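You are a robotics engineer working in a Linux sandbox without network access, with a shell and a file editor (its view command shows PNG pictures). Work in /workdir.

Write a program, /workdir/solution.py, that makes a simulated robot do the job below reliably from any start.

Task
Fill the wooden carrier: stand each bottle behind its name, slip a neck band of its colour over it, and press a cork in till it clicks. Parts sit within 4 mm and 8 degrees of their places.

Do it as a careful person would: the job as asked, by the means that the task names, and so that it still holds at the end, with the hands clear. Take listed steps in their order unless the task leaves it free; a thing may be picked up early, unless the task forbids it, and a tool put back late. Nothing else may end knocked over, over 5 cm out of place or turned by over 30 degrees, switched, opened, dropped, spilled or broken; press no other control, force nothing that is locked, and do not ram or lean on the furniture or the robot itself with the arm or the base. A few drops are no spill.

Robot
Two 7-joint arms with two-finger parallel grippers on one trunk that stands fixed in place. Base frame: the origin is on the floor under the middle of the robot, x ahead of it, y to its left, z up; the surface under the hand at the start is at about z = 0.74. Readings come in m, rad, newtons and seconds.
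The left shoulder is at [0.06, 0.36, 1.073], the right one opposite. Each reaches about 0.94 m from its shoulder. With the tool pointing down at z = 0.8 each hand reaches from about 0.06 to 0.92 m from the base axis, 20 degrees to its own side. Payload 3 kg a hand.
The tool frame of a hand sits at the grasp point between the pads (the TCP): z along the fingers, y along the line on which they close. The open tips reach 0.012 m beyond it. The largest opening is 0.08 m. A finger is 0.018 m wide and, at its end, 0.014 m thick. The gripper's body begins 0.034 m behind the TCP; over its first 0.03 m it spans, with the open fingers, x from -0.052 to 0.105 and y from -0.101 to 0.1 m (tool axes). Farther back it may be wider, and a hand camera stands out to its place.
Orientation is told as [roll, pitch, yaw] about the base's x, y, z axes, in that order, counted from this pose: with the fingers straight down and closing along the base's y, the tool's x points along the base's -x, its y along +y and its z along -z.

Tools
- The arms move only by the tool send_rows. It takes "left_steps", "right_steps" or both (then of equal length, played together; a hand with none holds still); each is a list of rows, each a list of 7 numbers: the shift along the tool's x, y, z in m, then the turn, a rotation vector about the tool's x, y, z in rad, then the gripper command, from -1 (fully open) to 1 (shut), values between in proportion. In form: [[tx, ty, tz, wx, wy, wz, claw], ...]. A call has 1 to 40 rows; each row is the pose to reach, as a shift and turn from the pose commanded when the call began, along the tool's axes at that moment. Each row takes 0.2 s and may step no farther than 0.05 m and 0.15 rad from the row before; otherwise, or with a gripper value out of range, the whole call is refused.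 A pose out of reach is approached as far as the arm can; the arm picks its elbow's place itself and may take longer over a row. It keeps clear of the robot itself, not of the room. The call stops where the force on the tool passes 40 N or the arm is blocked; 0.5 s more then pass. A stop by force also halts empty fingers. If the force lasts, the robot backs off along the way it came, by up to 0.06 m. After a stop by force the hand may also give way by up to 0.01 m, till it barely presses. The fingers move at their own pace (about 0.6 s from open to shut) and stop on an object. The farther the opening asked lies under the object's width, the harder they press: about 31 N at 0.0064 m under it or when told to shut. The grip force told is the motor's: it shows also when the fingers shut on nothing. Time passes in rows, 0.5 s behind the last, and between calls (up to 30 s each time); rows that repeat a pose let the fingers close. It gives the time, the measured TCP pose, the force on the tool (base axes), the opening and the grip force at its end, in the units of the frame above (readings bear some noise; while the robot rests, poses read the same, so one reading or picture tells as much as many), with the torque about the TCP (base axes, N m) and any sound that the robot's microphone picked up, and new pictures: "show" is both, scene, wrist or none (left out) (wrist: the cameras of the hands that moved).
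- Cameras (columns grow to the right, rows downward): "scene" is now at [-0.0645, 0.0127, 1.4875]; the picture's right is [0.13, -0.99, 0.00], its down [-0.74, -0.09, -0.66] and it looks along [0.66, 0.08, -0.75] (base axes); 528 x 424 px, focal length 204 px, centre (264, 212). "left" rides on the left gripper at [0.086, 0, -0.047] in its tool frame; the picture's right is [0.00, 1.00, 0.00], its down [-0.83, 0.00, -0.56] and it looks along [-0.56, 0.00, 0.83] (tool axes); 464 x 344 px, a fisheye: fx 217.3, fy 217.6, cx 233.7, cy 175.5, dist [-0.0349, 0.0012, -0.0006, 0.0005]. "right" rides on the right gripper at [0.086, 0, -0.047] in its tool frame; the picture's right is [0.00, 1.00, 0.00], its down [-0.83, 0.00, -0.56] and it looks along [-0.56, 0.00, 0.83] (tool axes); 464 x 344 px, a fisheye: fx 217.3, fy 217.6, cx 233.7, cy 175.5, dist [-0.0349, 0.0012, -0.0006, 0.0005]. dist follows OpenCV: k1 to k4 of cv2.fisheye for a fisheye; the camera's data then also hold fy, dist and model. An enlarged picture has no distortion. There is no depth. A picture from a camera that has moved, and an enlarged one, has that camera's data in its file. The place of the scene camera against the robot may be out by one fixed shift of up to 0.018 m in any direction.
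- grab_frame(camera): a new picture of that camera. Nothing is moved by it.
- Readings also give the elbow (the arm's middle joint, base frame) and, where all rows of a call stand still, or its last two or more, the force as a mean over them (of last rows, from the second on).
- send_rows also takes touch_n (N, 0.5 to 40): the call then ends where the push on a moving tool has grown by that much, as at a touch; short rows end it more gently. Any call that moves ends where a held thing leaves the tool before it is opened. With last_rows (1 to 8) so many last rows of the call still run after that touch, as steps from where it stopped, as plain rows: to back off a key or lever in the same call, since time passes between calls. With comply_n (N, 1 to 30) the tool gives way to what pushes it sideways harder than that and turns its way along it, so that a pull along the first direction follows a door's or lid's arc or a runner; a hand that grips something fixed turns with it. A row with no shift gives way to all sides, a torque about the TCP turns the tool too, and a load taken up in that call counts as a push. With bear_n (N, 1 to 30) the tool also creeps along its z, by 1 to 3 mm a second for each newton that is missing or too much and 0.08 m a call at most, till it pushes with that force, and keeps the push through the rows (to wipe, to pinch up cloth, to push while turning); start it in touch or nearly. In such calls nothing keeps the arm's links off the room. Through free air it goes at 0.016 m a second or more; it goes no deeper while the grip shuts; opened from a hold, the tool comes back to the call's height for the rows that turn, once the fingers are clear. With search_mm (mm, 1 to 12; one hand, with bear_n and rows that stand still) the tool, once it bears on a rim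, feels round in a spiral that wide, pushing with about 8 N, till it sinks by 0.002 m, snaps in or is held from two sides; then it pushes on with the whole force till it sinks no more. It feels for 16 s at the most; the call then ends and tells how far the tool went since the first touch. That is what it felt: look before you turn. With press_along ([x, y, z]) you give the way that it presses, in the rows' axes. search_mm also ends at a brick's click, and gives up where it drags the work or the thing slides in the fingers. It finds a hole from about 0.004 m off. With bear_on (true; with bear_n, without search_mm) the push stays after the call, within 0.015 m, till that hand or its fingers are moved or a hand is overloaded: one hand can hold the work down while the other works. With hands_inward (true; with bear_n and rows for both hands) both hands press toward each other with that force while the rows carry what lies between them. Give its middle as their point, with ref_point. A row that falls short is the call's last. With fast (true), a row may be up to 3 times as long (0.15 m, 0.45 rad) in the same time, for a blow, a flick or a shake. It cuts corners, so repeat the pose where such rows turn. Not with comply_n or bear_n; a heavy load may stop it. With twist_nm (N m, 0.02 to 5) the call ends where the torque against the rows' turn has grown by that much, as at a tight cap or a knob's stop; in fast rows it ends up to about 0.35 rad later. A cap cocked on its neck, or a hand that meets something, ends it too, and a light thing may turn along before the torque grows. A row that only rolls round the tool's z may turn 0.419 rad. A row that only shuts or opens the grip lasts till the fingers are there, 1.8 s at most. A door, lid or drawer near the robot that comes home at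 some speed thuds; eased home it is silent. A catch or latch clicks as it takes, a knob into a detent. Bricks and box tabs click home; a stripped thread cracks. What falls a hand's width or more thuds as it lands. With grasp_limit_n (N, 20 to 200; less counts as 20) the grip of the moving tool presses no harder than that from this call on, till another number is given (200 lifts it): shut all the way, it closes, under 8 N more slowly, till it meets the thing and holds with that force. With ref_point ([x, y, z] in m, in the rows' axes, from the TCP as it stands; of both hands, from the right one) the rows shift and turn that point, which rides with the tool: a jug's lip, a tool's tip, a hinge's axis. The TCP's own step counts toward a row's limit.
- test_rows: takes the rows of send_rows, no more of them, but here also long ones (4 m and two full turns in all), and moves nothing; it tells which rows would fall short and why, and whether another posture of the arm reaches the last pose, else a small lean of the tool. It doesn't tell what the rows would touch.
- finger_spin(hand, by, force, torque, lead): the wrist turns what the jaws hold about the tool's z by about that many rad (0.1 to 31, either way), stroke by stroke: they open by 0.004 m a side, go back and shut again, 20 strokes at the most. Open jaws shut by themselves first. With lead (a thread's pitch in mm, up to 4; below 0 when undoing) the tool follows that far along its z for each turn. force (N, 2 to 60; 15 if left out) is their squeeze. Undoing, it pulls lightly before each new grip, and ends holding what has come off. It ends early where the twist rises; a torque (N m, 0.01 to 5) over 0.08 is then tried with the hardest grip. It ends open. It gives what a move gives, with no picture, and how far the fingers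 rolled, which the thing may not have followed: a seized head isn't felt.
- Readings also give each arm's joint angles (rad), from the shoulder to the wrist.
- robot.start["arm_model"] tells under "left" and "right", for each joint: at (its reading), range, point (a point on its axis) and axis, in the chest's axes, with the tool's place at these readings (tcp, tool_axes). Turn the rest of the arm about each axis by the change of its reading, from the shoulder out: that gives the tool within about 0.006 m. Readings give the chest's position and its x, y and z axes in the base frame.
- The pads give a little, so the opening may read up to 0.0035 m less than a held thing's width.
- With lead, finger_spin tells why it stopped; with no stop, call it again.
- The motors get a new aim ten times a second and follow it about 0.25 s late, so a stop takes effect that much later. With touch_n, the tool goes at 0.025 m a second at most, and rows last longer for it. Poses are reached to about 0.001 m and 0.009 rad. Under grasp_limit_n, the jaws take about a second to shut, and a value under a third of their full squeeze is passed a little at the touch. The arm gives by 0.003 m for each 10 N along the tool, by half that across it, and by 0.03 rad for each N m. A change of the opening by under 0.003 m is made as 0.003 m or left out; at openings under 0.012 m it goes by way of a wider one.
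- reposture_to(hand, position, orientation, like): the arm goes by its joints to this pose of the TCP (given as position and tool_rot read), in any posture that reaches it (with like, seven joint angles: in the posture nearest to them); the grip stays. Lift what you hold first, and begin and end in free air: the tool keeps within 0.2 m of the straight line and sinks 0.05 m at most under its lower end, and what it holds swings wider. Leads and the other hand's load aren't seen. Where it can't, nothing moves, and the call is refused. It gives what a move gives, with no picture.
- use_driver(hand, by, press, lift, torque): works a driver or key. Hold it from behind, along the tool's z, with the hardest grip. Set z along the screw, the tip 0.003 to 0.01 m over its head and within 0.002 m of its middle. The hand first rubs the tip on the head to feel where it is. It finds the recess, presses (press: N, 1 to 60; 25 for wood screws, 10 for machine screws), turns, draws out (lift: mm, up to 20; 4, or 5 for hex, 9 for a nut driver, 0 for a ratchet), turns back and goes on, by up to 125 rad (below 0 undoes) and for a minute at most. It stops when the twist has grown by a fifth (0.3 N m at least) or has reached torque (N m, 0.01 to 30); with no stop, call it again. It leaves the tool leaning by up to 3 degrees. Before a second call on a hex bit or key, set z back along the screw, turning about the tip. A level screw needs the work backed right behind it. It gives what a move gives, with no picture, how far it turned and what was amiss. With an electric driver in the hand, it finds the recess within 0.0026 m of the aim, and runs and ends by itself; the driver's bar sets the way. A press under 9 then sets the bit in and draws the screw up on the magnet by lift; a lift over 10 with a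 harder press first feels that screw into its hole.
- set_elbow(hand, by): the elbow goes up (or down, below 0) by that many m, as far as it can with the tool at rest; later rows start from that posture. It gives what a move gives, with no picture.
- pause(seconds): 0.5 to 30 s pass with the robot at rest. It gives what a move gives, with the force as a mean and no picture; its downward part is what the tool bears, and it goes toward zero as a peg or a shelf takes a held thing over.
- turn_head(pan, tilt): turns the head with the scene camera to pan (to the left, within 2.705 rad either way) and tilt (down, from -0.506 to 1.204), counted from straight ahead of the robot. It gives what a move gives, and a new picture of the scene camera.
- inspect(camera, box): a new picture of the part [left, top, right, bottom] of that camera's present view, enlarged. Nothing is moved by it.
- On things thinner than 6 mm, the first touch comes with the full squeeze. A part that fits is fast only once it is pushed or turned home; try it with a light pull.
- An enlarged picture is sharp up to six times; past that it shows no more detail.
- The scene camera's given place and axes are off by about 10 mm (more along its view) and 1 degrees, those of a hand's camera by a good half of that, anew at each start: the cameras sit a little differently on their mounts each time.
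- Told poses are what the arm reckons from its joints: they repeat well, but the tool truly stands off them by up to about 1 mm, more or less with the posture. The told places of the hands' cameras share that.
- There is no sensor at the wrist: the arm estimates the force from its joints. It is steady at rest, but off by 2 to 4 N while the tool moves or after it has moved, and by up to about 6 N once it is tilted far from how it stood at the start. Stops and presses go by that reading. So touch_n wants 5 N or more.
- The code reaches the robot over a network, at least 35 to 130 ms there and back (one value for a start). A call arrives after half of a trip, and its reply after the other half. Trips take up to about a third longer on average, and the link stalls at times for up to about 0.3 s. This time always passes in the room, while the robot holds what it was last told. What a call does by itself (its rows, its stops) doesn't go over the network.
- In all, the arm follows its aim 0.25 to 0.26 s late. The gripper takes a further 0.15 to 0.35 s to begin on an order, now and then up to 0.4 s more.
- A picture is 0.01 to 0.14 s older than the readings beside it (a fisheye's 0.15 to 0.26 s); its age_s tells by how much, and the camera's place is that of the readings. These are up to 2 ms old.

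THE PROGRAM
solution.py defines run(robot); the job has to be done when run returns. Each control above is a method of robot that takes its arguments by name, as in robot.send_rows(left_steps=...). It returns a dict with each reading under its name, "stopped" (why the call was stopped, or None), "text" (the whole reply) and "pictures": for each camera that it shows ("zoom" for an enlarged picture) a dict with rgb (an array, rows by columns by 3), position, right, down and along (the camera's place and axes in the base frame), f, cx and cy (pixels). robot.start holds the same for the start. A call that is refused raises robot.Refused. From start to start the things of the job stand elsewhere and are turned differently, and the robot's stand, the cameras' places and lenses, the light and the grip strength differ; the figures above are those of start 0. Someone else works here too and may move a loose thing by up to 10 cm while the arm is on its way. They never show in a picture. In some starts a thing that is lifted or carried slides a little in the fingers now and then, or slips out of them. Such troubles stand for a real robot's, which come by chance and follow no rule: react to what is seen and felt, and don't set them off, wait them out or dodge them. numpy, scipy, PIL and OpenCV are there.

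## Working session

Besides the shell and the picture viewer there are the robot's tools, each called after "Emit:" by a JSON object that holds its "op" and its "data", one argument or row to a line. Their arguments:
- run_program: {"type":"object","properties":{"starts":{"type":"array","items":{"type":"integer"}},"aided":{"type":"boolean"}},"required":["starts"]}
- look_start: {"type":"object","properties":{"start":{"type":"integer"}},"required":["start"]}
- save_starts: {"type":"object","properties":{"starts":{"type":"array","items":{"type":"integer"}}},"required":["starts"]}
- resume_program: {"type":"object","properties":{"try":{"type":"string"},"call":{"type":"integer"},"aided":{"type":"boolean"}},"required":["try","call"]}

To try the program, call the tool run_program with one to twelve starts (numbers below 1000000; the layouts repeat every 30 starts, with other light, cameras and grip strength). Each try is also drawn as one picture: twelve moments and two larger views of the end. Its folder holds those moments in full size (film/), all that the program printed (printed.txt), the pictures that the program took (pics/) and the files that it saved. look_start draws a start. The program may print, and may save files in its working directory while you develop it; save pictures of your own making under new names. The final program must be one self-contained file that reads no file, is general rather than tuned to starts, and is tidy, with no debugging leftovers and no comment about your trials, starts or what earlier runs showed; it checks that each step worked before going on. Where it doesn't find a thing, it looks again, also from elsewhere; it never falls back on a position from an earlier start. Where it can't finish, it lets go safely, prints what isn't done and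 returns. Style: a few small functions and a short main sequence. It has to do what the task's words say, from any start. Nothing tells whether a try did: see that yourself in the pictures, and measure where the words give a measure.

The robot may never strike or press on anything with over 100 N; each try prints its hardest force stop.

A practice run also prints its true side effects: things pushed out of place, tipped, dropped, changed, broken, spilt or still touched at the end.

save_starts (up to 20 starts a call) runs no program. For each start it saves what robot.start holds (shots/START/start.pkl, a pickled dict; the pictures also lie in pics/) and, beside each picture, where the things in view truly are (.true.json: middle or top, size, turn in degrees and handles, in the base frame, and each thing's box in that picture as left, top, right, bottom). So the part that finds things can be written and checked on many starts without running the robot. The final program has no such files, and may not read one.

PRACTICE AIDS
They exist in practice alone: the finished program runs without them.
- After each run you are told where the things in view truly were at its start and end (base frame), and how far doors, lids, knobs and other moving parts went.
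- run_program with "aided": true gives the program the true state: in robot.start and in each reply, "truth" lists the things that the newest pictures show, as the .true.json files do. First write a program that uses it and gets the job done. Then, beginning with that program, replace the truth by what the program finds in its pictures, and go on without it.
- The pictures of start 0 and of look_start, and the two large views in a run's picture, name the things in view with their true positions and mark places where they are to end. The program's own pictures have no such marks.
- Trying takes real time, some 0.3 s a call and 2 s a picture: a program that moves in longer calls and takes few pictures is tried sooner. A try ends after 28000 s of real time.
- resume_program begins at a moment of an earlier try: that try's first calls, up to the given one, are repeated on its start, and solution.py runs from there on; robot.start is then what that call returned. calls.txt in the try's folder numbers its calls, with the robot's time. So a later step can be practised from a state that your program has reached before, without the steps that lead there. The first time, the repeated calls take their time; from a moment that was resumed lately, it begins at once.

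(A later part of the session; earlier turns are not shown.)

```bash
cd /workdir && cat src/c_arm.py src/d_plan.py
```

```text
# ---------------------------------------------------------------- moving

DOWN = np.diag([-1.0, 1.0, -1.0])                   # the tool pointing down
CAMERA = np.array([0.086, 0, -0.047])               # in the tool's axes
CAMERA_AXES = np.array([[0, 1, 0], [-0.827, 0, -0.562], [-0.562, 0, 0.827]])
FULL_OPENING = 0.08
REACH = 0.711                                       # from shoulder to wrist
CLEAR = MOUTH + 0.035                               # what travels stays above this


class Setback(Exception):
    """A step did not work; the part is tried again from a fresh look."""


def attitude(yaw, tilt, roll=0.0):
    """The tool turned by yaw, its fingers leaning that way by tilt and sideways by roll."""
    return Rotation.from_euler("ZXY", np.stack(np.broadcast_arrays(yaw, roll, -tilt), -1)).as_matrix() @ DOWN


class Arm:
    """One arm with its gripper and camera. A pose is (position, rotation matrix)."""

    def __init__(self, robot, side):
        self.robot, self.side, self.sign = robot, side, 1 if side == "left" else -1
        self.reading, self.opening = robot.start, FULL_OPENING
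        self.shoulder = np.array(robot.start["chest position"]) + [0.06, 0.36 * self.sign, 0]
        self.mount, self.grey = np.zeros(6), None
        self.held = None        # the part in the fingers, in the tool's axes

    @property
    def pose(self):
        rotation = Rotation.from_euler("xyz", self.reading[self.side + "_tool_rot"]).as_matrix()
        return np.array(self.reading[self.side + "_position"]), rotation @ DOWN

    @property
    def width(self):
        return self.reading[self.side + "_width"]

    def bearing(self, position):
        return np.arctan2(position[..., 1] - self.shoulder[1], position[..., 0] - self.shoulder[0])

    def twist(self, position, rotation):
        """The tool's yaw against the arm's bearing, counted as the last joint allows it."""
        middle = -0.78 * self.sign
        yaw = np.arctan2(-rotation[..., 0, 1], rotation[..., 1, 1])
        return (yaw - self.bearing(position) - middle + np.pi) % (2 * np.pi) - np.pi + middle

    def wrist(self, position, rotation):
        """The vector from the shoulder to the wrist."""
        along = rotation[..., 2]
        flange = position - 0.207 * along - self.shoulder
        return flange - 0.088 * unit(flange - along * np.sum(flange * along, axis=-1, keepdims=True))

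    def reachable(self, position, rotation):
        """The pose, drawn in level toward the shoulder as far as the arm's length asks."""
        for _ in range(3):
            wrist = self.wrist(position, rotation)
            position = position - max(np.linalg.norm(wrist) - REACH, 0) * unit(wrist * [1, 1, 0])
        return position, rotation

    def line(self, start, goal, step):
        """Poses from start to goal that never twist the last joint through its stop."""
        yaws = [self.twist(*pose) + self.bearing(pose[0]) for pose in (start, goal)]
        first, last = spin(-yaws[0]) @ start[1], spin(-yaws[1]) @ goal[1]
        lean, swing = Rotation.from_matrix(first.T @ last).as_rotvec(), yaws[1] - yaws[0]
        count = int(max(np.linalg.norm(goal[0] - start[0]) / step, (abs(swing) + np.linalg.norm(lean)) / 0.13)) + 1
        return [self.reachable(start[0] + share * (goal[0] - start[0]),
                               spin(yaws[0] + share * swing) @ first @ turn(share * lean))
                for share in np.arange(1, count + 1) / count]

    def send(self, rows, **options):
        claw = 1 - 2 * self.opening / FULL_OPENING
        rows = [[*map(float, row), float(claw)] for row in rows]
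        self.reading = self.robot.send_rows(**{self.side + "_steps": rows}, **options)

    def move(self, *goals, step=0.04, settle=0, touch=None):
        """Goes through the goals. With touch it ends at a push of so many newtons and tells
        whether it did; without, any stop is a setback."""
        poses = [self.pose]
        for goal in goals:
            poses += self.line(poses[-1], goal, step)
            poses += poses[-1:] * (settle if goal is goals[-1] else 1)
        for first in range(1, len(poses), 40):
            position, rotation = self.pose
            self.send([np.r_[(place - position) @ rotation, Rotation.from_matrix(rotation.T @ turned).as_rotvec()]
                       for place, turned in poses[first:first + 40]], **({"touch_n": touch} if touch else {}))
            if self.reading["stopped"] and touch:
                return True
            if self.reading["stopped"] or np.linalg.norm(self.pose[0] - poses[:first + 40][-1][0]) > 0.006:
                raise Setback(f"the {self.side} arm was stopped on its way")
        return False

    def travel(self, goal, hanging=0.02, settle=3):
        """Goes up, across and down, so that what hangs so far under the hand clears everything."""
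        position, rotation = self.pose
        height = CLEAR + max(hanging, 0.1 * max(-rotation[2, 0], -goal[1][2, 0]))
        above = [(np.r_[place[:2], max(place[2], height)], turned) for place, turned in (self.pose, goal)]
        self.move(*above, goal, settle=settle)

    def rise(self, z, settle=0):
        position, rotation = self.pose
        self.move((np.r_[position[:2], max(z, position[2])], rotation), settle=settle)

    def set_fingers(self, opening):
        self.opening = opening
        self.send([np.zeros(6)])

    def park(self):
        self.travel((np.array([0.38, 0.47 * self.sign, 1.12]), attitude(0, 0)), settle=0)

    def vantage(self, point, distance, twist=0.0, tilt=0.0):
        """The pose from which the camera has the point in the middle of its picture."""
        rotation = attitude(self.bearing(point) + twist, tilt)
        return point - rotation @ (CAMERA + distance * CAMERA_AXES[2]), rotation

    def look(self, point, radius):
        """An enlarged picture of what lies within the radius of the point."""
        position, rotation = self.pose
        local = CAMERA_AXES @ ((point - position) @ rotation - CAMERA)
        distance = np.linalg.norm(local)
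        half, size = min(217 * np.arctan(radius / distance), 171), np.array([464, 344])
        middle = np.clip(size / 2 + 217 * np.arccos(local[2] / distance) * unit(local[:2]), half, size - half)
        reply = self.robot.inspect(camera=self.side, box=[*map(float, middle - half), *map(float, middle + half)])
        picture = reply["pictures"]["zoom"]
        if self.grey is None:
            self.grey = table_grey(picture["rgb"])
        return View(picture, self.grey, self.mount)

    def visit(self, point, distance, radius, twist=0.0, tilt=0.0):
        self.travel(self.vantage(point, distance, twist, tilt))
        return self.look(point, radius)


# ---------------------------------------------------------------- planning

YAWS = np.radians(np.arange(0, 360, 7.5))
TILTS = np.radians([0, 6, -6, 12, -12, 18, -18, 24, -24, 33, -33, 42, -42, 50, -50])


def in_tool(part, pose):
    return replace(part, foot=(part.foot - pose[0]) @ pose[1], axis=part.axis @ pose[1])


def in_base(held, pose):
    return replace(held, foot=pose[0] + pose[1] @ held.foot, axis=pose[1] @ held.axis)


def upright(held, rotation):
    """The tool's rotation, changed as little as will stand the held part up."""
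    return Rotation.align_vectors([UP], [rotation @ held.axis])[0].as_matrix() @ rotation


def hand_points(opening):
    """Points on the underside of the hand: fingers, body, camera and its line of sight."""
    fingers = [(x, side * (opening / 2 + out), z) for x in (-0.0105, 0.0105) for side in (-1, 1)
               for out, z in ((0, 0.012), (0.014, 0.012), (0.021, -0.008), (0.026, -0.026))]
    palm = [(side * x, y, z) for x, z in ((0.019, -0.034), (0.028, -0.07), (0.044, -0.11)) for side in (-1, 1)
            for y in np.linspace(-0.101, 0.101, 13)]
    fittings = [(x, y, z) for y in (-0.016, 0.016) for x, z in
                ((-0.052, -0.045), (-0.052, -0.08), (0.05, -0.075), (0.069, -0.06), (0.089, -0.047), (0.107, -0.066))]
    return np.array([*fingers, *palm, *fittings, 0.4 * CAMERA, 0.6 * CAMERA])


def block(frame, ahead, left, half, top, lean=0.0):
    """An obstacle is (x, y, yaw, half depth, half width, radius, top, lean of its faces)."""
    return *frame.at(ahead, left, 0)[:2], frame.yaw, *half, 0, top, lean


def columns(part):
    """The obstacles that a part makes."""
    slope = np.hypot(*part.axis[:2])
    return [(*part.at(height / 1000)[:2], 0, 0, 0, radius / 1000, part.at(height / 1000)[2] + slope * radius / 1000, 0)
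            for radius, height in part.kind.body]


def clearance(points, obstacles):
    """The distance of each point from the nearest obstacle."""
    least = np.full(points.shape[:-1], 1.0)
    low, high = points.reshape(-1, 3).min(axis=0) - 0.1, points.reshape(-1, 3).max(axis=0) + 0.1
    for x, y, yaw, depth, width, radius, top, lean in obstacles:
        if depth or low[0] < x < high[0] and low[1] < y < high[1]:
            ahead, left, z = np.moveaxis(Frame(x, y, yaw).local(points), -1, 0)
            beside = np.hypot(np.maximum(np.abs(ahead - lean * (z - TABLE)) - depth, 0),
                              np.maximum(np.abs(left) - width, 0))
            least = np.minimum(least, np.hypot(np.maximum(beside - radius, 0), np.maximum(z - top, 0)))
    return least


def easiest(arm, positions, rotations, opening, obstacles):
    """Of the given poses, the one with the best reach, twist and clearance: (cost, pose)."""
    twist, wrist = arm.twist(positions, rotations), arm.wrist(positions, rotations)
    length, outward = np.linalg.norm(wrist, axis=-1), np.sum(unit(wrist * [1, 1, 0]) * rotations[..., 2], axis=-1)
    able = (0.27 + 0.36 * outward < length) & (length < REACH) & (np.abs(twist + 0.78 * arm.sign) < 2.6)
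    if not able.any():
        return np.inf, None
    positions, rotations = positions[able], rotations[able]
    points = positions[:, None] + hand_points(opening) @ rotations.transpose(0, 2, 1)
    room = np.minimum(clearance(points, obstacles).min(axis=1), points[..., 2].min(axis=1) - TABLE + 0.009)
    room = np.minimum(room, points[:, 16:, 2].min(axis=1) - TABLE)
    costs = (0.3 * np.abs(twist[able]) + 60 * np.maximum(length[able] - REACH + 0.017, 0)
             + 4 * np.maximum(1 - room / 0.016, 0) ** 2 + np.where(room < 0.002, np.inf, 0))
    best = np.argmin(costs)
    return costs[best], (positions[best], rotations[best])


def grasps(part, tilt, cramped):
    """Sets of poses (positions, rotations) with the fingers closing across the part. Where it is
    cramped they are tried in finer steps, a little askew too, and with the fingertips only."""
    standing = part.axis[2] ** 2 > 0.9
    point = part.at(part.kind.grip if standing else part.kind.side_grip)
    point[2] = max(point[2], TABLE + 0.002 + 0.012 * np.cos(tilt) + 0.0105 * abs(np.sin(tilt)))
    if not standing:
        sets = attitude(np.arctan2(part.axis[1], part.axis[0]) + np.array([0, np.pi]), tilt)[:, None]
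    elif cramped:
        sets = [attitude(*np.radians(list(product(range(0, 360, 3), np.degrees(tilt) + [-3, 0, 3], (-8, 0, 8)))).T)]
    else:
        sets = [attitude(YAWS, tilt)]
    return [(point - 0.006 * cramped * rotations[..., 2], rotations) for rotations in sets]


def way_to_put(arm, held, foot, obstacles):
    """The best pose that has the held part upright with its foot at that point."""
    rotations = spin(YAWS) @ upright(held, DOWN)
    return easiest(arm, foot - rotations @ held.foot, rotations, held.kind.opening, obstacles)
```

```bash
cd /workdir && cat src/e_job.py dev/hook.py dev/build.sh
```

```text
# ---------------------------------------------------------------- the bench as it is known

OVERVIEWS = ((0.7, 0.1), (0.6, -0.1), (0.6, 0.3), (0.8, -0.2), (0.8, 0.3))
TILES = ((0.08, 0.02), (0.08, 0.24), (-0.2, 0.24), (-0.2, 0.02),                # from the carrier
         (0.08, -0.18), (0.05, -0.4), (-0.2, -0.4), (-0.2, -0.18))


class Bench:
    """The arms and all that has been seen."""

    def __init__(self, robot):
        self.arms, self.busy = [Arm(robot, "left"), Arm(robot, "right")], None
        self.carrier = self.rack = self.card = None
        self.names = {}         # paint of each column's name plate
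        self.loose = []         # parts on the table
        self.home = set()       # (kind, slot) of the parts that are in place

    def use(self, arm):
        """Gives this arm the bench to itself."""
        for other in self.arms:
            if other is not arm and self.busy in (None, other):
                other.park()
        self.busy = arm
        return arm

    def seated(self, kind, slot):
        paint = "cork" if kind is CORK else self.names[slot[1]]
        return Part(kind, paint, slot_point(self.carrier, slot, kind.seat), UP)

    def obstacles(self, without=None, home=None):
        """Everything in the hand's way, but for one part or what stands in one slot."""
        found = [block(self.carrier, 0, 0, CARRIER_HALF, DECK)]
        found += [block(self.carrier, 0, left, (CARRIER_HALF[0], 0.006), DECK + 0.009) for left in (-0.112, 0.112)]
        found += [block(self.rack, 0, 0, RACK_HALF, RACK_TOP)] if self.rack else []
        found += [block(self.card, 0.1, 0, (0.1, CARD_HALF), TABLE + 0.27, lean=0.57)] if self.card else []
        parts = [part for part in self.loose if part is not without]
        parts += [self.seated(kind, slot) for kind, slot in home or self.home if slot != without]
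        return found + [column for part in parts for column in columns(part)]

    def on_open_table(self, point):
        behind_card = self.card and np.all(np.abs(self.card.local(point) - [0.3, 0, 0])[:2] < (0.3, CARD_HALF + 0.03))
        return not behind_card and np.any(np.abs(self.carrier.local(point))[:2] > CARRIER_HALF)

    def note(self, view):
        """Adds the parts in a picture to the loose ones, and returns them."""
        stacks = [circles(slot_point(self.carrier, slot, FLOOR), UP, ((24, 36), (24, 80), (18, 136)))[0]
                  for kind, slot in self.home if kind is BOTTLE]
        seen = find_parts(view, stacks, self.on_open_table)
        self.loose = distinct(self.loose + seen)
        return seen

    def free_spot(self, near):
        """A place on the table, close to near, with room around it and in reach of both hands."""
        spots = np.array([(x, y, TABLE) for x in np.arange(0.36, 0.6, 0.01) for y in np.arange(-0.25, 0.26, 0.01)])
        room = np.minimum(clearance(spots, self.obstacles()), 0.09)
        return spots[np.argmax(room - 0.05 * np.linalg.norm(spots - near, axis=1))]


def distinct(parts):
    """Of several sightings of one part, the best."""
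    kept = []
    for part in sorted(parts, key=lambda part: -part.score - 0.15 * (part.axis[2] > 0.9)):
        if not any(np.hypot(*(part.middle - other.middle)[:2]) < 0.7 * (part.kind.radius + other.kind.radius)
                   + 0.01 * (part.score < SURE) for other in kept):
            kept.append(part)
    return kept


def find_carrier(bench, arm):
    """Looks from above, at the carrier's last place first."""
    last = [(bench.carrier.x, bench.carrier.y)] if bench.carrier else []
    for x, y in last + list(OVERVIEWS):
        view = arm.visit(np.array([x, y, DECK]), 0.45, 0.27)
        carrier, score = locate([view], "wood", DECK, carrier_stencil, 0.16)
        if score > (0.3 if bench.home else 0.55):
            bench.carrier = carrier
            return
    raise Setback("the carrier is not to be seen")


def calibrate_camera(bench, arm):
    """Calibrates the arm's camera on four views of the carrier, and returns these."""
    for swing in (0.9, 0.7, 1.1):
        find_carrier(bench, arm)
        views = [arm.visit(bench.carrier.at(0, 0, DECK), distance, 0.12, twist)
                 for distance, twist in ((0.27, swing), (0.14, swing), (0.14, -swing), (0.27, -swing))]
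        mount, carrier, score = calibrate(views, bench.carrier)
        if score > 0.7:
            arm.mount, bench.carrier = mount, carrier
            return views
    raise Setback(f"the {arm.side} camera could not be calibrated")


def read_names(carrier, views):
    """The paint of each column: that of the frame around its name on the carrier's front."""
    def amount(column, paint):
        wall = np.array([[carrier.at(-0.075, column * HOLE_PITCH + left, z) for left in np.linspace(-0.03, 0.03, 40)]
                         for z in np.linspace(TABLE + 0.01, DECK - 0.003, 20)])
        return sum(view.sample(view.paint(paint), wall).mean() for view in views)

    amounts = {(column, paint): amount(column, paint) for column in (-1, 0, 1) for paint in COLOURS}
    order = max(permutations(COLOURS), key=lambda paints: sum(amounts[pair] for pair in zip((-1, 0, 1), paints)))
    return dict(zip((-1, 0, 1), order))


def tile_points(bench, spread=1.0):
    return [np.array([bench.carrier.x + x * spread, bench.carrier.y + y * spread, TABLE + 0.01]) for x, y in TILES]


def survey(bench):
    """Calibrates both cameras and finds the carrier, its names, the rack, the card and the parts."""
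    fronts, views = [], []
    for index, arm in enumerate(bench.arms):
        fronts += calibrate_camera(bench, bench.use(arm))
        views += [arm.visit(point, 0.45, 0.215) for point in tile_points(bench)[4 * index:4 * index + 4]]
    bench.names = read_names(bench.carrier, fronts)
    rack, score = locate(views, "rack", RACK_TOP, rack_stencil, 0.12)
    bench.rack = rack if score > 0.3 else None
    card, score = locate(views, "white", TABLE, card_stencil, 0.23)
    bench.card = card if score > 0.3 else None
    for view in views:
        bench.note(view)


def known(bench, like):
    """The loose parts that match the given one: those seen clearly, if there are any."""
    parts = [part for part in bench.loose if part.kind is like.kind and part.paint == like.paint]
    return [part for part in parts if part.score > SURE] or parts


def search(bench, like):
    """Looks the table over until such a part shows, each round from other sides and farther out."""
    for spread, twist in ((1.0, 0.5), (1.3, -0.5), (1.6, 0.0)):
        here = bench.busy.pose[0]
        for point in sorted(tile_points(bench, spread), key=lambda point: np.linalg.norm(point - here)):
            arm = min(bench.arms, key=lambda arm: np.linalg.norm(point - arm.shoulder) - 0.1 * (arm is bench.busy))
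            bench.note(bench.use(arm).visit(point, 0.45, 0.215, twist))
            if any(part.score > SURE for part in known(bench, like)):
                return


# ---------------------------------------------------------------- handling

NUDGES = np.array([(0, 0, 0), (0, 0, 0), (2, 0, 0), (-2, 0, 0), (0, 2, 0), (0, -2, 0)]) / 1000


@dataclass
class Plan:
    cost: float
    arm: Arm = None
    part: Part = None
    pose: tuple = None      # of the grasp
    direct: bool = False    # else the part is first stood on a free spot and taken anew


def best_plan(bench, parts, slot, home=None, cramped=False):
    """The easiest way to take one of the parts to the slot or, failing that, to a free spot."""
    best, at_slot = Plan(np.inf), bench.obstacles(without=slot)
    spot = bench.free_spot(parts[0].foot)
    for tilt, part, arm in product(TILTS, parts, bench.arms):
        base = 3 * abs(tilt) + 0.7 * (arm is not bench.busy) + cramped
        around = bench.obstacles(without=part, home=home)
        for poses in grasps(part, tilt, cramped) if base < best.cost else ():
            cost, pose = easiest(arm, *poses, part.kind.opening, around)
            if base + cost < best.cost:
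                held = in_tool(part, pose)
                options = [(5 + way_to_put(arm, held, spot, around)[0], False)]
                if slot and part.axis[2] > 0.9 and abs(tilt) < 0.45 and not cramped:
                    options += [(way_to_put(arm, held, bench.seated(part.kind, slot).foot, at_slot)[0], True)]
                more, direct = min(options)
                if base + cost + more < best.cost:
                    best = Plan(base + cost + more, arm, part, pose, direct)
    if best.cost > 9.5 and not cramped:
        return min(best, best_plan(bench, parts, slot, home, True), key=lambda plan: plan.cost)
    return best


def confirm(bench, plan, slot):
    """Looks at the part and its surroundings, since they may have been moved, and plans anew."""
    arm, part = bench.use(plan.arm), plan.part
    arm.opening = part.kind.opening
    view = arm.visit(part.middle, 0.3, 0.14, arm.twist(*plan.pose), -0.08)
    bench.loose.remove(part)
    seen = [other for other in bench.note(view) if other.kind is part.kind and other.paint == part.paint
            and np.linalg.norm(other.middle - part.middle) < 0.02 and other in bench.loose]
    if not seen:
        raise Setback(f"the {part.kind.name} is not where it was")
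    return feasible(best_plan(bench, seen, slot))


def feasible(plan):
    if plan.arm is None:
        raise Setback("no hand can get at the part")
    return plan


def take(bench, plan):
    """Grasps the part and returns it in the tool's axes."""
    arm, part, (position, rotation) = bench.use(plan.arm), plan.part, plan.pose
    arm.opening = part.kind.opening
    arm.travel((position + 0.04 * UP, rotation))
    seen = identify(arm.look(part.middle, 2.5 * part.kind.radius), part.paint, part.middle)
    shift = (seen.middle - part.middle) * [1, 1, 0]
    if seen.kind is not part.kind or seen.score < 0.45 or np.linalg.norm(shift) > 0.008 or seen.axis @ part.axis < 0.9:
        raise Setback(f"the {part.kind.name} is not where it was")
    if arm.move((position + shift + 0.03 * UP, rotation), (position + shift, rotation), step=0.005, touch=7):
        raise Setback(f"the hand touched something on its way to the {part.kind.name}")
    bench.loose.remove(part)
    held = in_tool(seen, arm.pose)
    held.foot[1], held.axis[1] = 0, 0
    arm.set_fingers(0)
    arm.held = held
    check_grip(arm)
    return held


def check_grip(arm):
    if abs(arm.width - arm.held.kind.width) > 0.004:
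        raise Setback(f"the {arm.held.kind.name} is not in the fingers")


def measure_held(arm):
    """Finds how the part sits in the fingers now."""
    check_grip(arm)
    held, pose = arm.held, arm.pose
    view = arm.look(in_base(held, pose).middle, 2.2 * held.kind.radius)
    view.eye, view.axes = (view.eye - pose[0]) @ pose[1], pose[1].T @ view.axes
    view.strip = 0.012 if held.kind is not BOTTLE else np.inf       # the rest is in the pads' shadow
    fit = refine(view, held, IN_HAND, held.kind.grip)
    if fit.score < 0.7:
        fits = [fit]
        for angle in np.radians([0, 8, -8, 16, -16, 30, -30, 45, -45]):
            axis = turn([0, angle, 0]) @ held.axis
            guess = slide(view, replace(held, foot=held.at(held.kind.grip) - held.kind.grip * axis, axis=axis), 0.012)
            fits.append(refine(view, guess, SLIPPED, held.kind.grip))
        fit = max(fits, key=score_of)
    if fit.score > 0.4:
        arm.held = fit


def measure_slot(bench, arm, slot):
    """Finds the carrier anew by its holes and the bottles in them, and returns the slot's middle."""
    view = arm.look(slot_point(bench.carrier, slot, DECK + 0.015), 0.1)
    carrier, score = track_carrier(view, bench)
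    if score < 0.3:
        find_carrier(bench, arm)
        raise Setback("the carrier is not where it was")
    bench.carrier = carrier
    bottle = bench.seated(BOTTLE, slot)
    if (BOTTLE, slot) in bench.home:
        fit = refine(view, bottle, IN_HOLE)
        bottle = fit if fit.score > 0.5 else bottle
    return bottle.foot


def track_carrier(view, bench):
    first = carrier = bench.carrier
    for reach in (0.005, 0.003, 0.0015, 0.001):
        found = []
        for slot in SLOTS:
            if (BOTTLE, slot) in bench.home:
                found.append(part_edges(view, replace(bench.seated(BOTTLE, slot), foot=slot_point(carrier, slot, FLOOR)), reach))
            else:
                found.append(hole_edges(view, slot_point(carrier, slot, DECK), reach))
        points, normals, gaps, strength = map(np.concatenate, zip(*found))
        slopes, drift = carrier_slopes(carrier, points, normals), np.subtract(astuple(carrier), astuple(first))
        change = robust_step(slopes, gaps, strength, reach, (0.003, 0.003, 0.01), drift)
        carrier = Frame(*change + astuple(carrier))
    shown = view.sees(points, 6)
    return carrier, support((gaps - slopes @ change)[shown], strength[shown])


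def holding_at(arm, point, z, rotation=None):
    """The pose that has the held part upright, its foot over the point at height z."""
    rotation = upright(arm.held, arm.pose[1] if rotation is None else rotation)
    return np.r_[point[:2], z] - rotation @ arm.held.foot, rotation


def carry(arm, foot, z, obstacles):
    """Brings the held part to height z over the place where its foot is to be."""
    cost, pose = way_to_put(arm, arm.held, foot, obstacles)
    if cost == np.inf:
        raise Setback(f"there is no room to put the {arm.held.kind.name} down as it is held")
    arm.travel(holding_at(arm, foot, z, pose[1]), hanging=np.linalg.norm(arm.held.foot) + 0.005)


def lower(arm, point, start, end, force=7):
    """Lowers the held part's foot between two heights until it touches; returns where it got."""
    arm.move(holding_at(arm, point, start), holding_at(arm, point, end), step=0.005, touch=force)
    check_grip(arm)
    return in_base(arm.held, arm.pose).foot[2]


def let_go(arm):
    arm.set_fingers(arm.held.kind.opening)
    arm.held = None
    arm.rise(arm.pose[0][2] + 0.04, settle=3)


def set_down(bench, arm):
    """Stands the held part on a free spot of the table."""
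    spot = bench.free_spot(arm.pose[0])
    carry(arm, spot, TABLE + 0.04, bench.obstacles())
    measure_held(arm)
    lower(arm, spot, TABLE + 0.03, TABLE - 0.006)
    bench.loose.append(replace(arm.held, foot=spot, axis=UP, score=0.6))
    let_go(arm)


def line_up(bench, arm, slot):
    """Measures the held part and its slot until the one hangs straight over the other."""
    hover = arm.held.kind.entry + 0.018
    for _ in range(3):
        target = measure_slot(bench, arm, slot)
        measure_held(arm)
        part = in_base(arm.held, arm.pose)
        if np.hypot(*(part.foot - target)[:2]) < 0.002 and np.hypot(*part.axis[:2]) < 0.035:
            break
        arm.move(holding_at(arm, target, hover), step=0.01, settle=3)
    return target


def insert(bench, arm, slot):
    """Brings the held part home. Where it catches on the rim, it is lifted and aimed again."""
    kind = arm.held.kind
    carry(arm, bench.seated(kind, slot).foot, kind.entry + 0.018, bench.obstacles(without=slot))
    for nudge in NUDGES:
        target = line_up(bench, arm, slot)
        if lower(arm, target + arm.pose[1] @ nudge, kind.entry + 0.005, kind.seat - 0.003) < kind.entry - 0.004:
            break
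        arm.move(holding_at(arm, target, kind.entry + 0.018), step=0.01, settle=3)
    else:
        raise Setback(f"the {kind.name} does not go into its place")
    let_go(arm)
    bench.home.add((kind, slot))
    if not is_home(bench, arm, kind, slot):
        print("NOT VERIFIED", kind.name, slot)
    if kind is CORK and not press(arm, target):
        print("NO CLICK", slot)


def press(arm, target):
    """Presses on the cork's head with the shut fingertips; tells whether it clicked."""
    arm.set_fingers(0)
    rotation = arm.pose[1]
    top = np.r_[target[:2], CORK.seat + 0.028] - 0.012 * rotation[:, 2]
    arm.move((top + 0.006 * UP, rotation), step=0.005, touch=7)
    for force in (25, 32):
        arm.move((top - 0.03 * UP, rotation), step=0.003, touch=force)
        clicked = "snap" in str(arm.reading.get("heard"))
        if clicked:
            break
    arm.rise(top[2] + 0.03)
    return clicked


def is_home(bench, arm, kind, slot):
    part = bench.seated(kind, slot)
    fit = refine(arm.look(part.middle, 0.045), part, IN_HOLE)
    return fit.score > 0.5


def recover(bench):
    """After a setback: puts down what is held, and gets the hand clear."""
    arm = bench.busy
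    if arm.held and abs(arm.width - arm.held.kind.width) < 0.004:
        set_down(bench, arm)
    else:
        arm.held, arm.opening = None, max(arm.opening, BAND.opening)
        arm.set_fingers(arm.opening)
    arm.rise(CLEAR + 0.02)


def bring(bench, kind, slot):
    """Gets one part from the table to its place, with a fresh look after every setback."""
    like = bench.seated(kind, slot)
    for _ in range(8):
        try:
            if not known(bench, like):
                search(bench, like)
            if not known(bench, like):
                return
            plan = confirm(bench, feasible(best_plan(bench, known(bench, like), slot)), slot)
            take(bench, plan)
            if plan.direct:
                return insert(bench, plan.arm, slot)
            set_down(bench, plan.arm)
        except Setback as setback:
            print(f"{kind.name}: {setback}")
            recover(bench)


def clear_cramped_corks(bench):
    """Moves to a free spot each cork that the hand could not get at once the bottles are in."""
    full = set(product((BOTTLE, BAND, CORK), SLOTS))
    for cork in [part for part in bench.loose if part.kind is CORK and part.score > SURE]:
        if best_plan(bench, [cork], None, full).cost > min(best_plan(bench, [cork], None).cost + 1.5, 9.5):
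            try:
                take(bench, confirm(bench, feasible(best_plan(bench, [cork], None)), None))
                set_down(bench, bench.busy)
            except Setback as setback:
                print(f"cork: {setback}")
                recover(bench)


def run(robot):
    bench = Bench(robot)
    survey(bench)
    clear_cramped_corks(bench)
    for kind, slot in product((BOTTLE, BAND, CORK), SLOTS):
        if kind is BOTTLE or (BOTTLE, slot) in bench.home:
            bring(bench, kind, slot)
    bench.busy.park()
    print("home", len(bench.home))


# ======== dev hook
import pickle as _pk, sys as _sys, time as _time, traceback as _tb
_F=open('log.txt','w'); _LOOKS=[]; _T=[0.0]; _B=[None]; _N=[0]
def _log(*a): print('%6.1f'%_T[0],*a,file=_F,flush=True)
def _mm(v): return np.round(np.asarray(v,float)*1e3,1).tolist()
def _pp(p): return 'None' if p is None else '%s/%s foot%s ax%s s%.2f'%(p.kind.name,p.paint,_mm(p.foot),np.round(np.degrees(p.axis[:2]),1).tolist()+[round(float(p.axis[2]),1)],p.score)
def _ser(p): return None if p is None else (p.kind.name,p.paint,p.foot.copy(),p.axis.copy(),p.score)
def _state():
    b=_B[0]; f=lambda x:x and astuple(x)
    return dict(carrier=f(b.carrier),rack=f(b.rack),card=f(b.card),names=dict(b.names),loose=[_ser(p) for p in b.loose],home=[(k.name,s) for k,s in b.home])
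def _wrap(owner,name,after=None,before=None):
    fn=owner[name] if isinstance(owner,dict) else getattr(owner,name)
    def w(*a,**k):
        if before: before(*a,**k)
        r=fn(*a,**k)
        if after: after(r,*a,**k)
        return r
    owner.__setitem__(name,w) if isinstance(owner,dict) else setattr(owner,name,w)
def _who():
    return [f.name for f in _tb.extract_stack() if f.name not in('w','<lambda>','_who','<listcomp>') and not f.name.startswith('_')][::-1]
def _sent(r,arm,rows,**k):
    d=arm.reading; _T[0]=d['time_s']; _N[0]+=1; p,R=arm.pose
    extra=[l[:250] for l in d['text'].split('\n') if 'joints allow' not in l and not l.startswith(('left_','right_','chest','head ','time','stops so','truth','stopped in row')) and l.strip()]
    st=d['stopped'] or ''
    _log(' #%d'%_N[0],arm.side[0],[w for w in _who() if w not in('move','send','travel')][0],len(rows),_mm(p),'tw%.0f tl%.0f'%(np.degrees(arm.twist(p,R)),np.degrees(np.arcsin(-R[2,0]))),'F',d[arm.side+'_ft_force'],'w',arm.width,'TOUCH' if 'as much as was asked' in st else st[:150],*extra)
def _looked(v,arm,point,radius):
    _N[0]+=1
    _LOOKS.append(dict(n=_N[0],who=_who()[:3],side=arm.side,pic={k:x for k,x in v.picture.items() if k!='rgb'},png=cv2.imencode('.png',v.picture['rgb'])[1],grey=arm.grey,mount=arm.mount.copy(),pose=arm.pose,point=point,held=_ser(arm.held),state=_state()))
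    _log(' #%d'%_N[0],'look',len(_LOOKS)-1,_who()[:2])
_G=globals()
_wrap(Arm,'send',_sent); _wrap(Arm,'look',_looked)
_wrap(Bench,'__init__',lambda r,b,robot:_B.__setitem__(0,b))
_wrap(_G,'calibrate',lambda r,*a:_log('calib',_mm(r[0]),_mm(astuple(r[1])),round(r[2],2)))
_wrap(_G,'locate',lambda r,*a:_log('locate',a[1],_mm(astuple(r[0])),round(r[1],2)))
_wrap(_G,'survey',lambda r,b:(_log('names',b.names),[_log('  ',_pp(p)) for p in b.loose],_pk.dump(_state(),open('survey.pkl','wb'))))
_wrap(_G,'best_plan',lambda r,b,parts,slot,*a:_who()[0]!='best_plan' and _log('plan',slot,'cost %.2f'%r.cost,r.arm and r.arm.side,_pp(r.part),r.arm and 'tw%.0f tl%.0f'%(np.degrees(r.arm.twist(*r.pose)),np.degrees(np.arcsin(-r.pose[1][2,0]))),r.direct))
_wrap(_G,'identify',lambda r,*a:'take' in _who()[:1] and _log('seen',_pp(r)))
_wrap(_G,'refine',lambda r,v,p,*a:_who()[0] in('measure_held','measure_slot','is_home') and _log('refine',_who()[0],_pp(r),'d',_mm(r.foot-p.foot)))
_wrap(_G,'track_carrier',lambda r,v,b:_log('track',_mm(np.subtract(astuple(r[0]),astuple(b.carrier))),round(r[1],2)))
_wrap(_G,'lower',lambda r,arm,pt,*a,**k:_log('LOWERED',arm.held.kind.name,'over seat',_mm(r-arm.held.kind.seat),'off',_mm((in_base(arm.held,arm.pose).foot-pt)[:2])))
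_wrap(_G,'bring',before=lambda b,k,s:_log('=== BRING',k.name,s))
_wrap(Setback,'__init__',before=lambda s,*a:_log('SETBACK',*a))
_run=run
def run(robot):
    t0=_time.process_time()
    try: _run(robot)
    except BaseException:
        _log(_tb.format_exc()); print('CRASH',_tb.format_exc().splitlines()[-1][:150])
    finally:
        _pk.dump(_LOOKS,open('looks.pkl','wb')); _log('END cpu',round(_time.process_time()-t0,1))
#!/bin/bash
cd /workdir; cat src/[a-e]_*.py > solution.py
[ "$1" = final ] || cat dev/hook.py >> solution.py
[ -n "$2" ] && cat $2 >> solution.py
python3 -m py_compile solution.py && wc -l solution.py
```

```bash
cd /workdir && dev/build.sh dev
```

```text
1116 solution.py
```

Emit:
{"op": "run_program", "data": {
  "starts": [4,9,11,0]
}}

```text
start 4: the program ran to its end; ended at 547 s after 311 calls; force stops 0; side effects: none; picture: runs/018_start4/film.png
truly, at the start (base frame, m): wooden carrier middle [0.695, 0.15, 0.767], turned -90.0 degrees; cherry cordial bottle middle [0.706, 0.423, 0.8], turned -86.0 degrees; neck band middle [0.562, -0.024, 0.748], turned -117.0 degrees; cherry cordial bottle middle [0.618, 0.316, 0.8], turned -111.0 degrees; neck band middle [0.551, 0.202, 0.748], turned -113.0 degrees; quince cordial bottle middle [0.812, 0.404, 0.8], turned -78.0 degrees; neck band middle [0.565, 0.121, 0.748], turned -21.0 degrees; quince cordial bottle middle [0.697, 0.316, 0.8], turned -99.0 degrees; neck band middle [0.567, -0.124, 0.748], turned -148.0 degrees; mint cordial bottle middle [0.578, 0.43, 0.8], turned -70.0 degrees; neck band middle [0.475, 0.226, 0.748], turned -120.0 degrees; mint cordial bottle middle [0.823, 0.329, 0.8], turned -100.0 degrees; neck band middle [0.575, 0.038, 0.748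], turned -90.0 degrees; cork stopper middle [0.844, 0.133, 0.754], turned 16.0 degrees; cork stopper middle [0.833, 0.211, 0.754], turned 117.0 degrees; cork stopper middle [0.618, -0.031, 0.754], turned -78.0 degrees
truly, at the end (base frame, m): wooden carrier middle [0.695, 0.15, 0.767], turned -90.0 degrees; cherry cordial bottle middle [0.729, 0.218, 0.811], turned -102.0 degrees; neck band middle [0.662, 0.218, 0.847], turned -147.0 degrees; cherry cordial bottle middle [0.661, 0.219, 0.811], turned -110.0 degrees; neck band middle [0.73, 0.219, 0.847], turned -135.0 degrees; quince cordial bottle middle [0.73, 0.151, 0.811], turned -101.0 degrees; neck band middle [0.662, 0.151, 0.847], turned -51.0 degrees; quince cordial bottle middle [0.662, 0.151, 0.811], turned -114.0 degrees; neck band middle [0.73, 0.15, 0.847], turned -140.0 degrees; mint cordial bottle middle [0.73, 0.082, 0.811], turned -100.0 degrees; neck band middle [0.731, 0.081, 0.847], turned -159.0 degrees; mint cordial bottle middle [0.661, 0.083, 0.811], turned -122.0 degrees; neck band middle [0.66, 0.084, 0.847], turned -165.0 degrees; cork stopper middle [0.661, 0.083, 0.87], turned -172.0 degrees; cork stopper middle [0.729, 0.218, 0.87], turned -116.0 degrees; cork stopper middle [0.662, 0.151, 0.87], turned -108.0 degrees
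home 18

start 9: the program ran to its end; ended at 605 s after 321 calls; force stops 0; side effects: none; picture: runs/018_start9/film.png
truly, at the start (base frame, m): wooden carrier middle [0.647, 0.087, 0.767], turned -88.0 degrees; cherry cordial bottle middle [0.652, 0.342, 0.8], turned 8.0 degrees; neck band middle [0.479, -0.053, 0.748], turned -107.0 degrees; cherry cordial bottle middle [0.552, 0.268, 0.8], turned -106.0 degrees; neck band middle [0.518, 0.138, 0.748], turned -93.0 degrees; quince cordial bottle middle [0.776, 0.357, 0.8], turned -101.0 degrees; neck band middle [0.505, 0.073, 0.748], turned -119.0 degrees; quince cordial bottle middle [0.626, 0.265, 0.8], turned -101.0 degrees; neck band middle [0.544, -0.108, 0.748], turned -69.0 degrees; mint cordial bottle middle [0.466, 0.272, 0.8], turned -86.0 degrees; neck band middle [0.498, 0.194, 0.748], turned -86.0 degrees; mint cordial bottle middle [0.717, 0.255, 0.8], turned -78.0 degrees; neck band middle [0.476, 0.014, 0.748], turned -101.0 degrees; cork stopper middle [0.398, 0.048, 0.754], turned 24.0 degrees; cork stopper middle [0.766, 0.048, 0.754], turned -67.0 degrees; cork stopper middle [0.458, -0.144, 0.754], turned -161.0 degrees
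truly, at the end (base frame, m): wooden carrier middle [0.647, 0.087, 0.767], turned -88.0 degrees; cherry cordial bottle middle [0.68, 0.157, 0.811], turned -15.0 degrees; neck band middle [0.68, 0.157, 0.847], turned -106.0 degrees; cherry cordial bottle middle [0.612, 0.153, 0.811], turned -121.0 degrees; neck band middle [0.611, 0.152, 0.847], turned -124.0 degrees; quince cordial bottle middle [0.682, 0.088, 0.811], turned -122.0 degrees; neck band middle [0.614, 0.084, 0.847], turned 180.0 degrees; quince cordial bottle middle [0.614, 0.086, 0.811], turned -123.0 degrees; neck band middle [0.683, 0.089, 0.847], turned -106.0 degrees; mint cordial bottle middle [0.684, 0.021, 0.811], turned -117.0 degrees; neck band middle [0.684, 0.022, 0.847], turned -93.0 degrees; mint cordial bottle middle [0.616, 0.019, 0.811], turned -116.0 degrees; neck band middle [0.617, 0.018, 0.847], turned -140.0 degrees; cork stopper middle [0.682, 0.088, 0.87], turned 37.0 degrees; cork stopper middle [0.614, 0.086, 0.87], turned 68.0 degrees; cork stopper middle [0.684, 0.021, 0.87], turned -138.0 degrees
cork: the carrier is not where it was
home 18

start 11: the program ran to its end; ended at 619 s after 342 calls; force stops 0; side effects: none; picture: runs/018_start11/film.png
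truly, at the start (base frame, m): wooden carrier middle [0.707, 0.149, 0.767], turned -84.0 degrees; cherry cordial bottle middle [0.707, 0.419, 0.8], turned -64.0 degrees; neck band middle [0.459, 0.1, 0.748], turned 172.0 degrees; cherry cordial bottle middle [0.58, 0.321, 0.8], turned -101.0 degrees; neck band middle [0.527, 0.198, 0.748], turned -83.0 degrees; quince cordial bottle middle [0.82, 0.419, 0.8], turned -82.0 degrees; neck band middle [0.541, 0.111, 0.748], turned -86.0 degrees; quince cordial bottle middle [0.695, 0.341, 0.8], turned -88.0 degrees; neck band middle [0.587, -0.082, 0.748], turned -129.0 degrees; mint cordial bottle middle [0.624, 0.449, 0.8], turned -83.0 degrees; neck band middle [0.518, 0.267, 0.748], turned 170.0 degrees; mint cordial bottle middle [0.848, 0.193, 0.8], turned -104.0 degrees; neck band middle [0.548, 0.046, 0.748], turned -57.0 degrees; cork stopper middle [0.445, -0.045, 0.754], turned 168.0 degrees; cork stopper middle [0.738, -0.194, 0.752], turned 162.0 degrees; cork stopper middle [0.851, 0.096, 0.754], turned 175.0 degrees
truly, at the end (base frame, m): wooden carrier middle [0.707, 0.149, 0.767], turned -84.0 degrees; cherry cordial bottle middle [0.735, 0.219, 0.811], turned -86.0 degrees; neck band middle [0.735, 0.219, 0.847], turned 172.0 degrees; cherry cordial bottle middle [0.668, 0.213, 0.811], turned -109.0 degrees; neck band middle [0.668, 0.213, 0.847], turned -90.0 degrees; quince cordial bottle middle [0.674, 0.146, 0.811], turned -112.0 degrees; neck band middle [0.675, 0.146, 0.847], turned -86.0 degrees; quince cordial bottle middle [0.742, 0.152, 0.811], turned -103.0 degrees; neck band middle [0.742, 0.153, 0.847], turned -122.0 degrees; mint cordial bottle middle [0.748, 0.084, 0.811], turned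 -113.0 degrees; neck band middle [0.68, 0.077, 0.847], turned 162.0 degrees; mint cordial bottle middle [0.68, 0.078, 0.811], turned -112.0 degrees; neck band middle [0.748, 0.084, 0.847], turned -57.0 degrees; cork stopper middle [0.742, 0.152, 0.87], turned 161.0 degrees; cork stopper middle [0.674, 0.146, 0.87], turned -168.0 degrees; cork stopper middle [0.894, 0.044, 0.754], turned 178.0 degrees
cork: the cork is not where it was
cork: the cork is not where it was
cork: the carrier is not to be seen
cork: no hand can get at the part
cork: no hand can get at the part
cork: no hand can get at the part
cork: no hand can get at the part
cork: no hand can get at the part
cork: no hand can get at the part
cork: no hand can get at the part
cork: no hand can get at the part
home 17

start 0: the program ran to its end; ended at 577 s after 327 calls; force stops 0; side effects: none; picture: runs/018_start0/film.png
truly, at the start (base frame, m): wooden carrier middle [0.732, 0.094, 0.767], turned -85.0 degrees; cherry cordial bottle middle [0.705, 0.353, 0.8], turned -68.0 degrees; neck band middle [0.601, -0.054, 0.748], turned -67.0 degrees; cherry cordial bottle middle [0.568, 0.274, 0.8], turned -106.0 degrees; neck band middle [0.551, 0.127, 0.748], turned -6.0 degrees; quince cordial bottle middle [0.866, 0.32, 0.8], turned -58.0 degrees; neck band middle [0.528, 0.075, 0.748], turned -86.0 degrees; quince cordial bottle middle [0.713, 0.269, 0.8], turned -79.0 degrees; neck band middle [0.49, -0.105, 0.748], turned -79.0 degrees; mint cordial bottle middle [0.625, 0.374, 0.8], turned -74.0 degrees; neck band middle [0.572, 0.194, 0.748], turned -71.0 degrees; mint cordial bottle middle [0.783, 0.277, 0.8], turned -103.0 degrees; neck band middle [0.559, 0.015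, 0.748], turned -101.0 degrees; cork stopper middle [0.477, 0.07, 0.754], turned -6.0 degrees; cork stopper middle [0.463, 0.143, 0.754], turned 45.0 degrees; cork stopper middle [0.876, -0.067, 0.754], turned 113.0 degrees
truly, at the end (base frame, m): wooden carrier middle [0.732, 0.094, 0.767], turned -85.0 degrees; cherry cordial bottle middle [0.761, 0.165, 0.811], turned -83.0 degrees; neck band middle [0.76, 0.164, 0.847], turned -89.0 degrees; cherry cordial bottle middle [0.693, 0.16, 0.811], turned -122.0 degrees; neck band middle [0.694, 0.16, 0.847], turned -13.0 degrees; quince cordial bottle middle [0.699, 0.091, 0.811], turned -82.0 degrees; neck band middle [0.699, 0.09, 0.847], turned -154.0 degrees; quince cordial bottle middle [0.767, 0.097, 0.811], turned -94.0 degrees; neck band middle [0.766, 0.095, 0.847], turned -64.0 degrees; mint cordial bottle middle [0.704, 0.024, 0.811], turned -104.0 degrees; neck band middle [0.704, 0.025, 0.847], turned -85.0 degrees; mint cordial bottle middle [0.772, 0.029, 0.811], turned -118.0 degrees; neck band middle [0.772, 0.029, 0.847], turned -93.0 degrees; cork stopper middle [0.767, 0.097, 0.87], turned 1.0 degrees; cork stopper middle [0.772, 0.029, 0.87], turned 53.0 degrees; cork stopper middle [0.693, 0.16, 0.87], turned 147.0 degrees
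cork: the cork is not where it was
cork: the cork is not where it was
home 18
```

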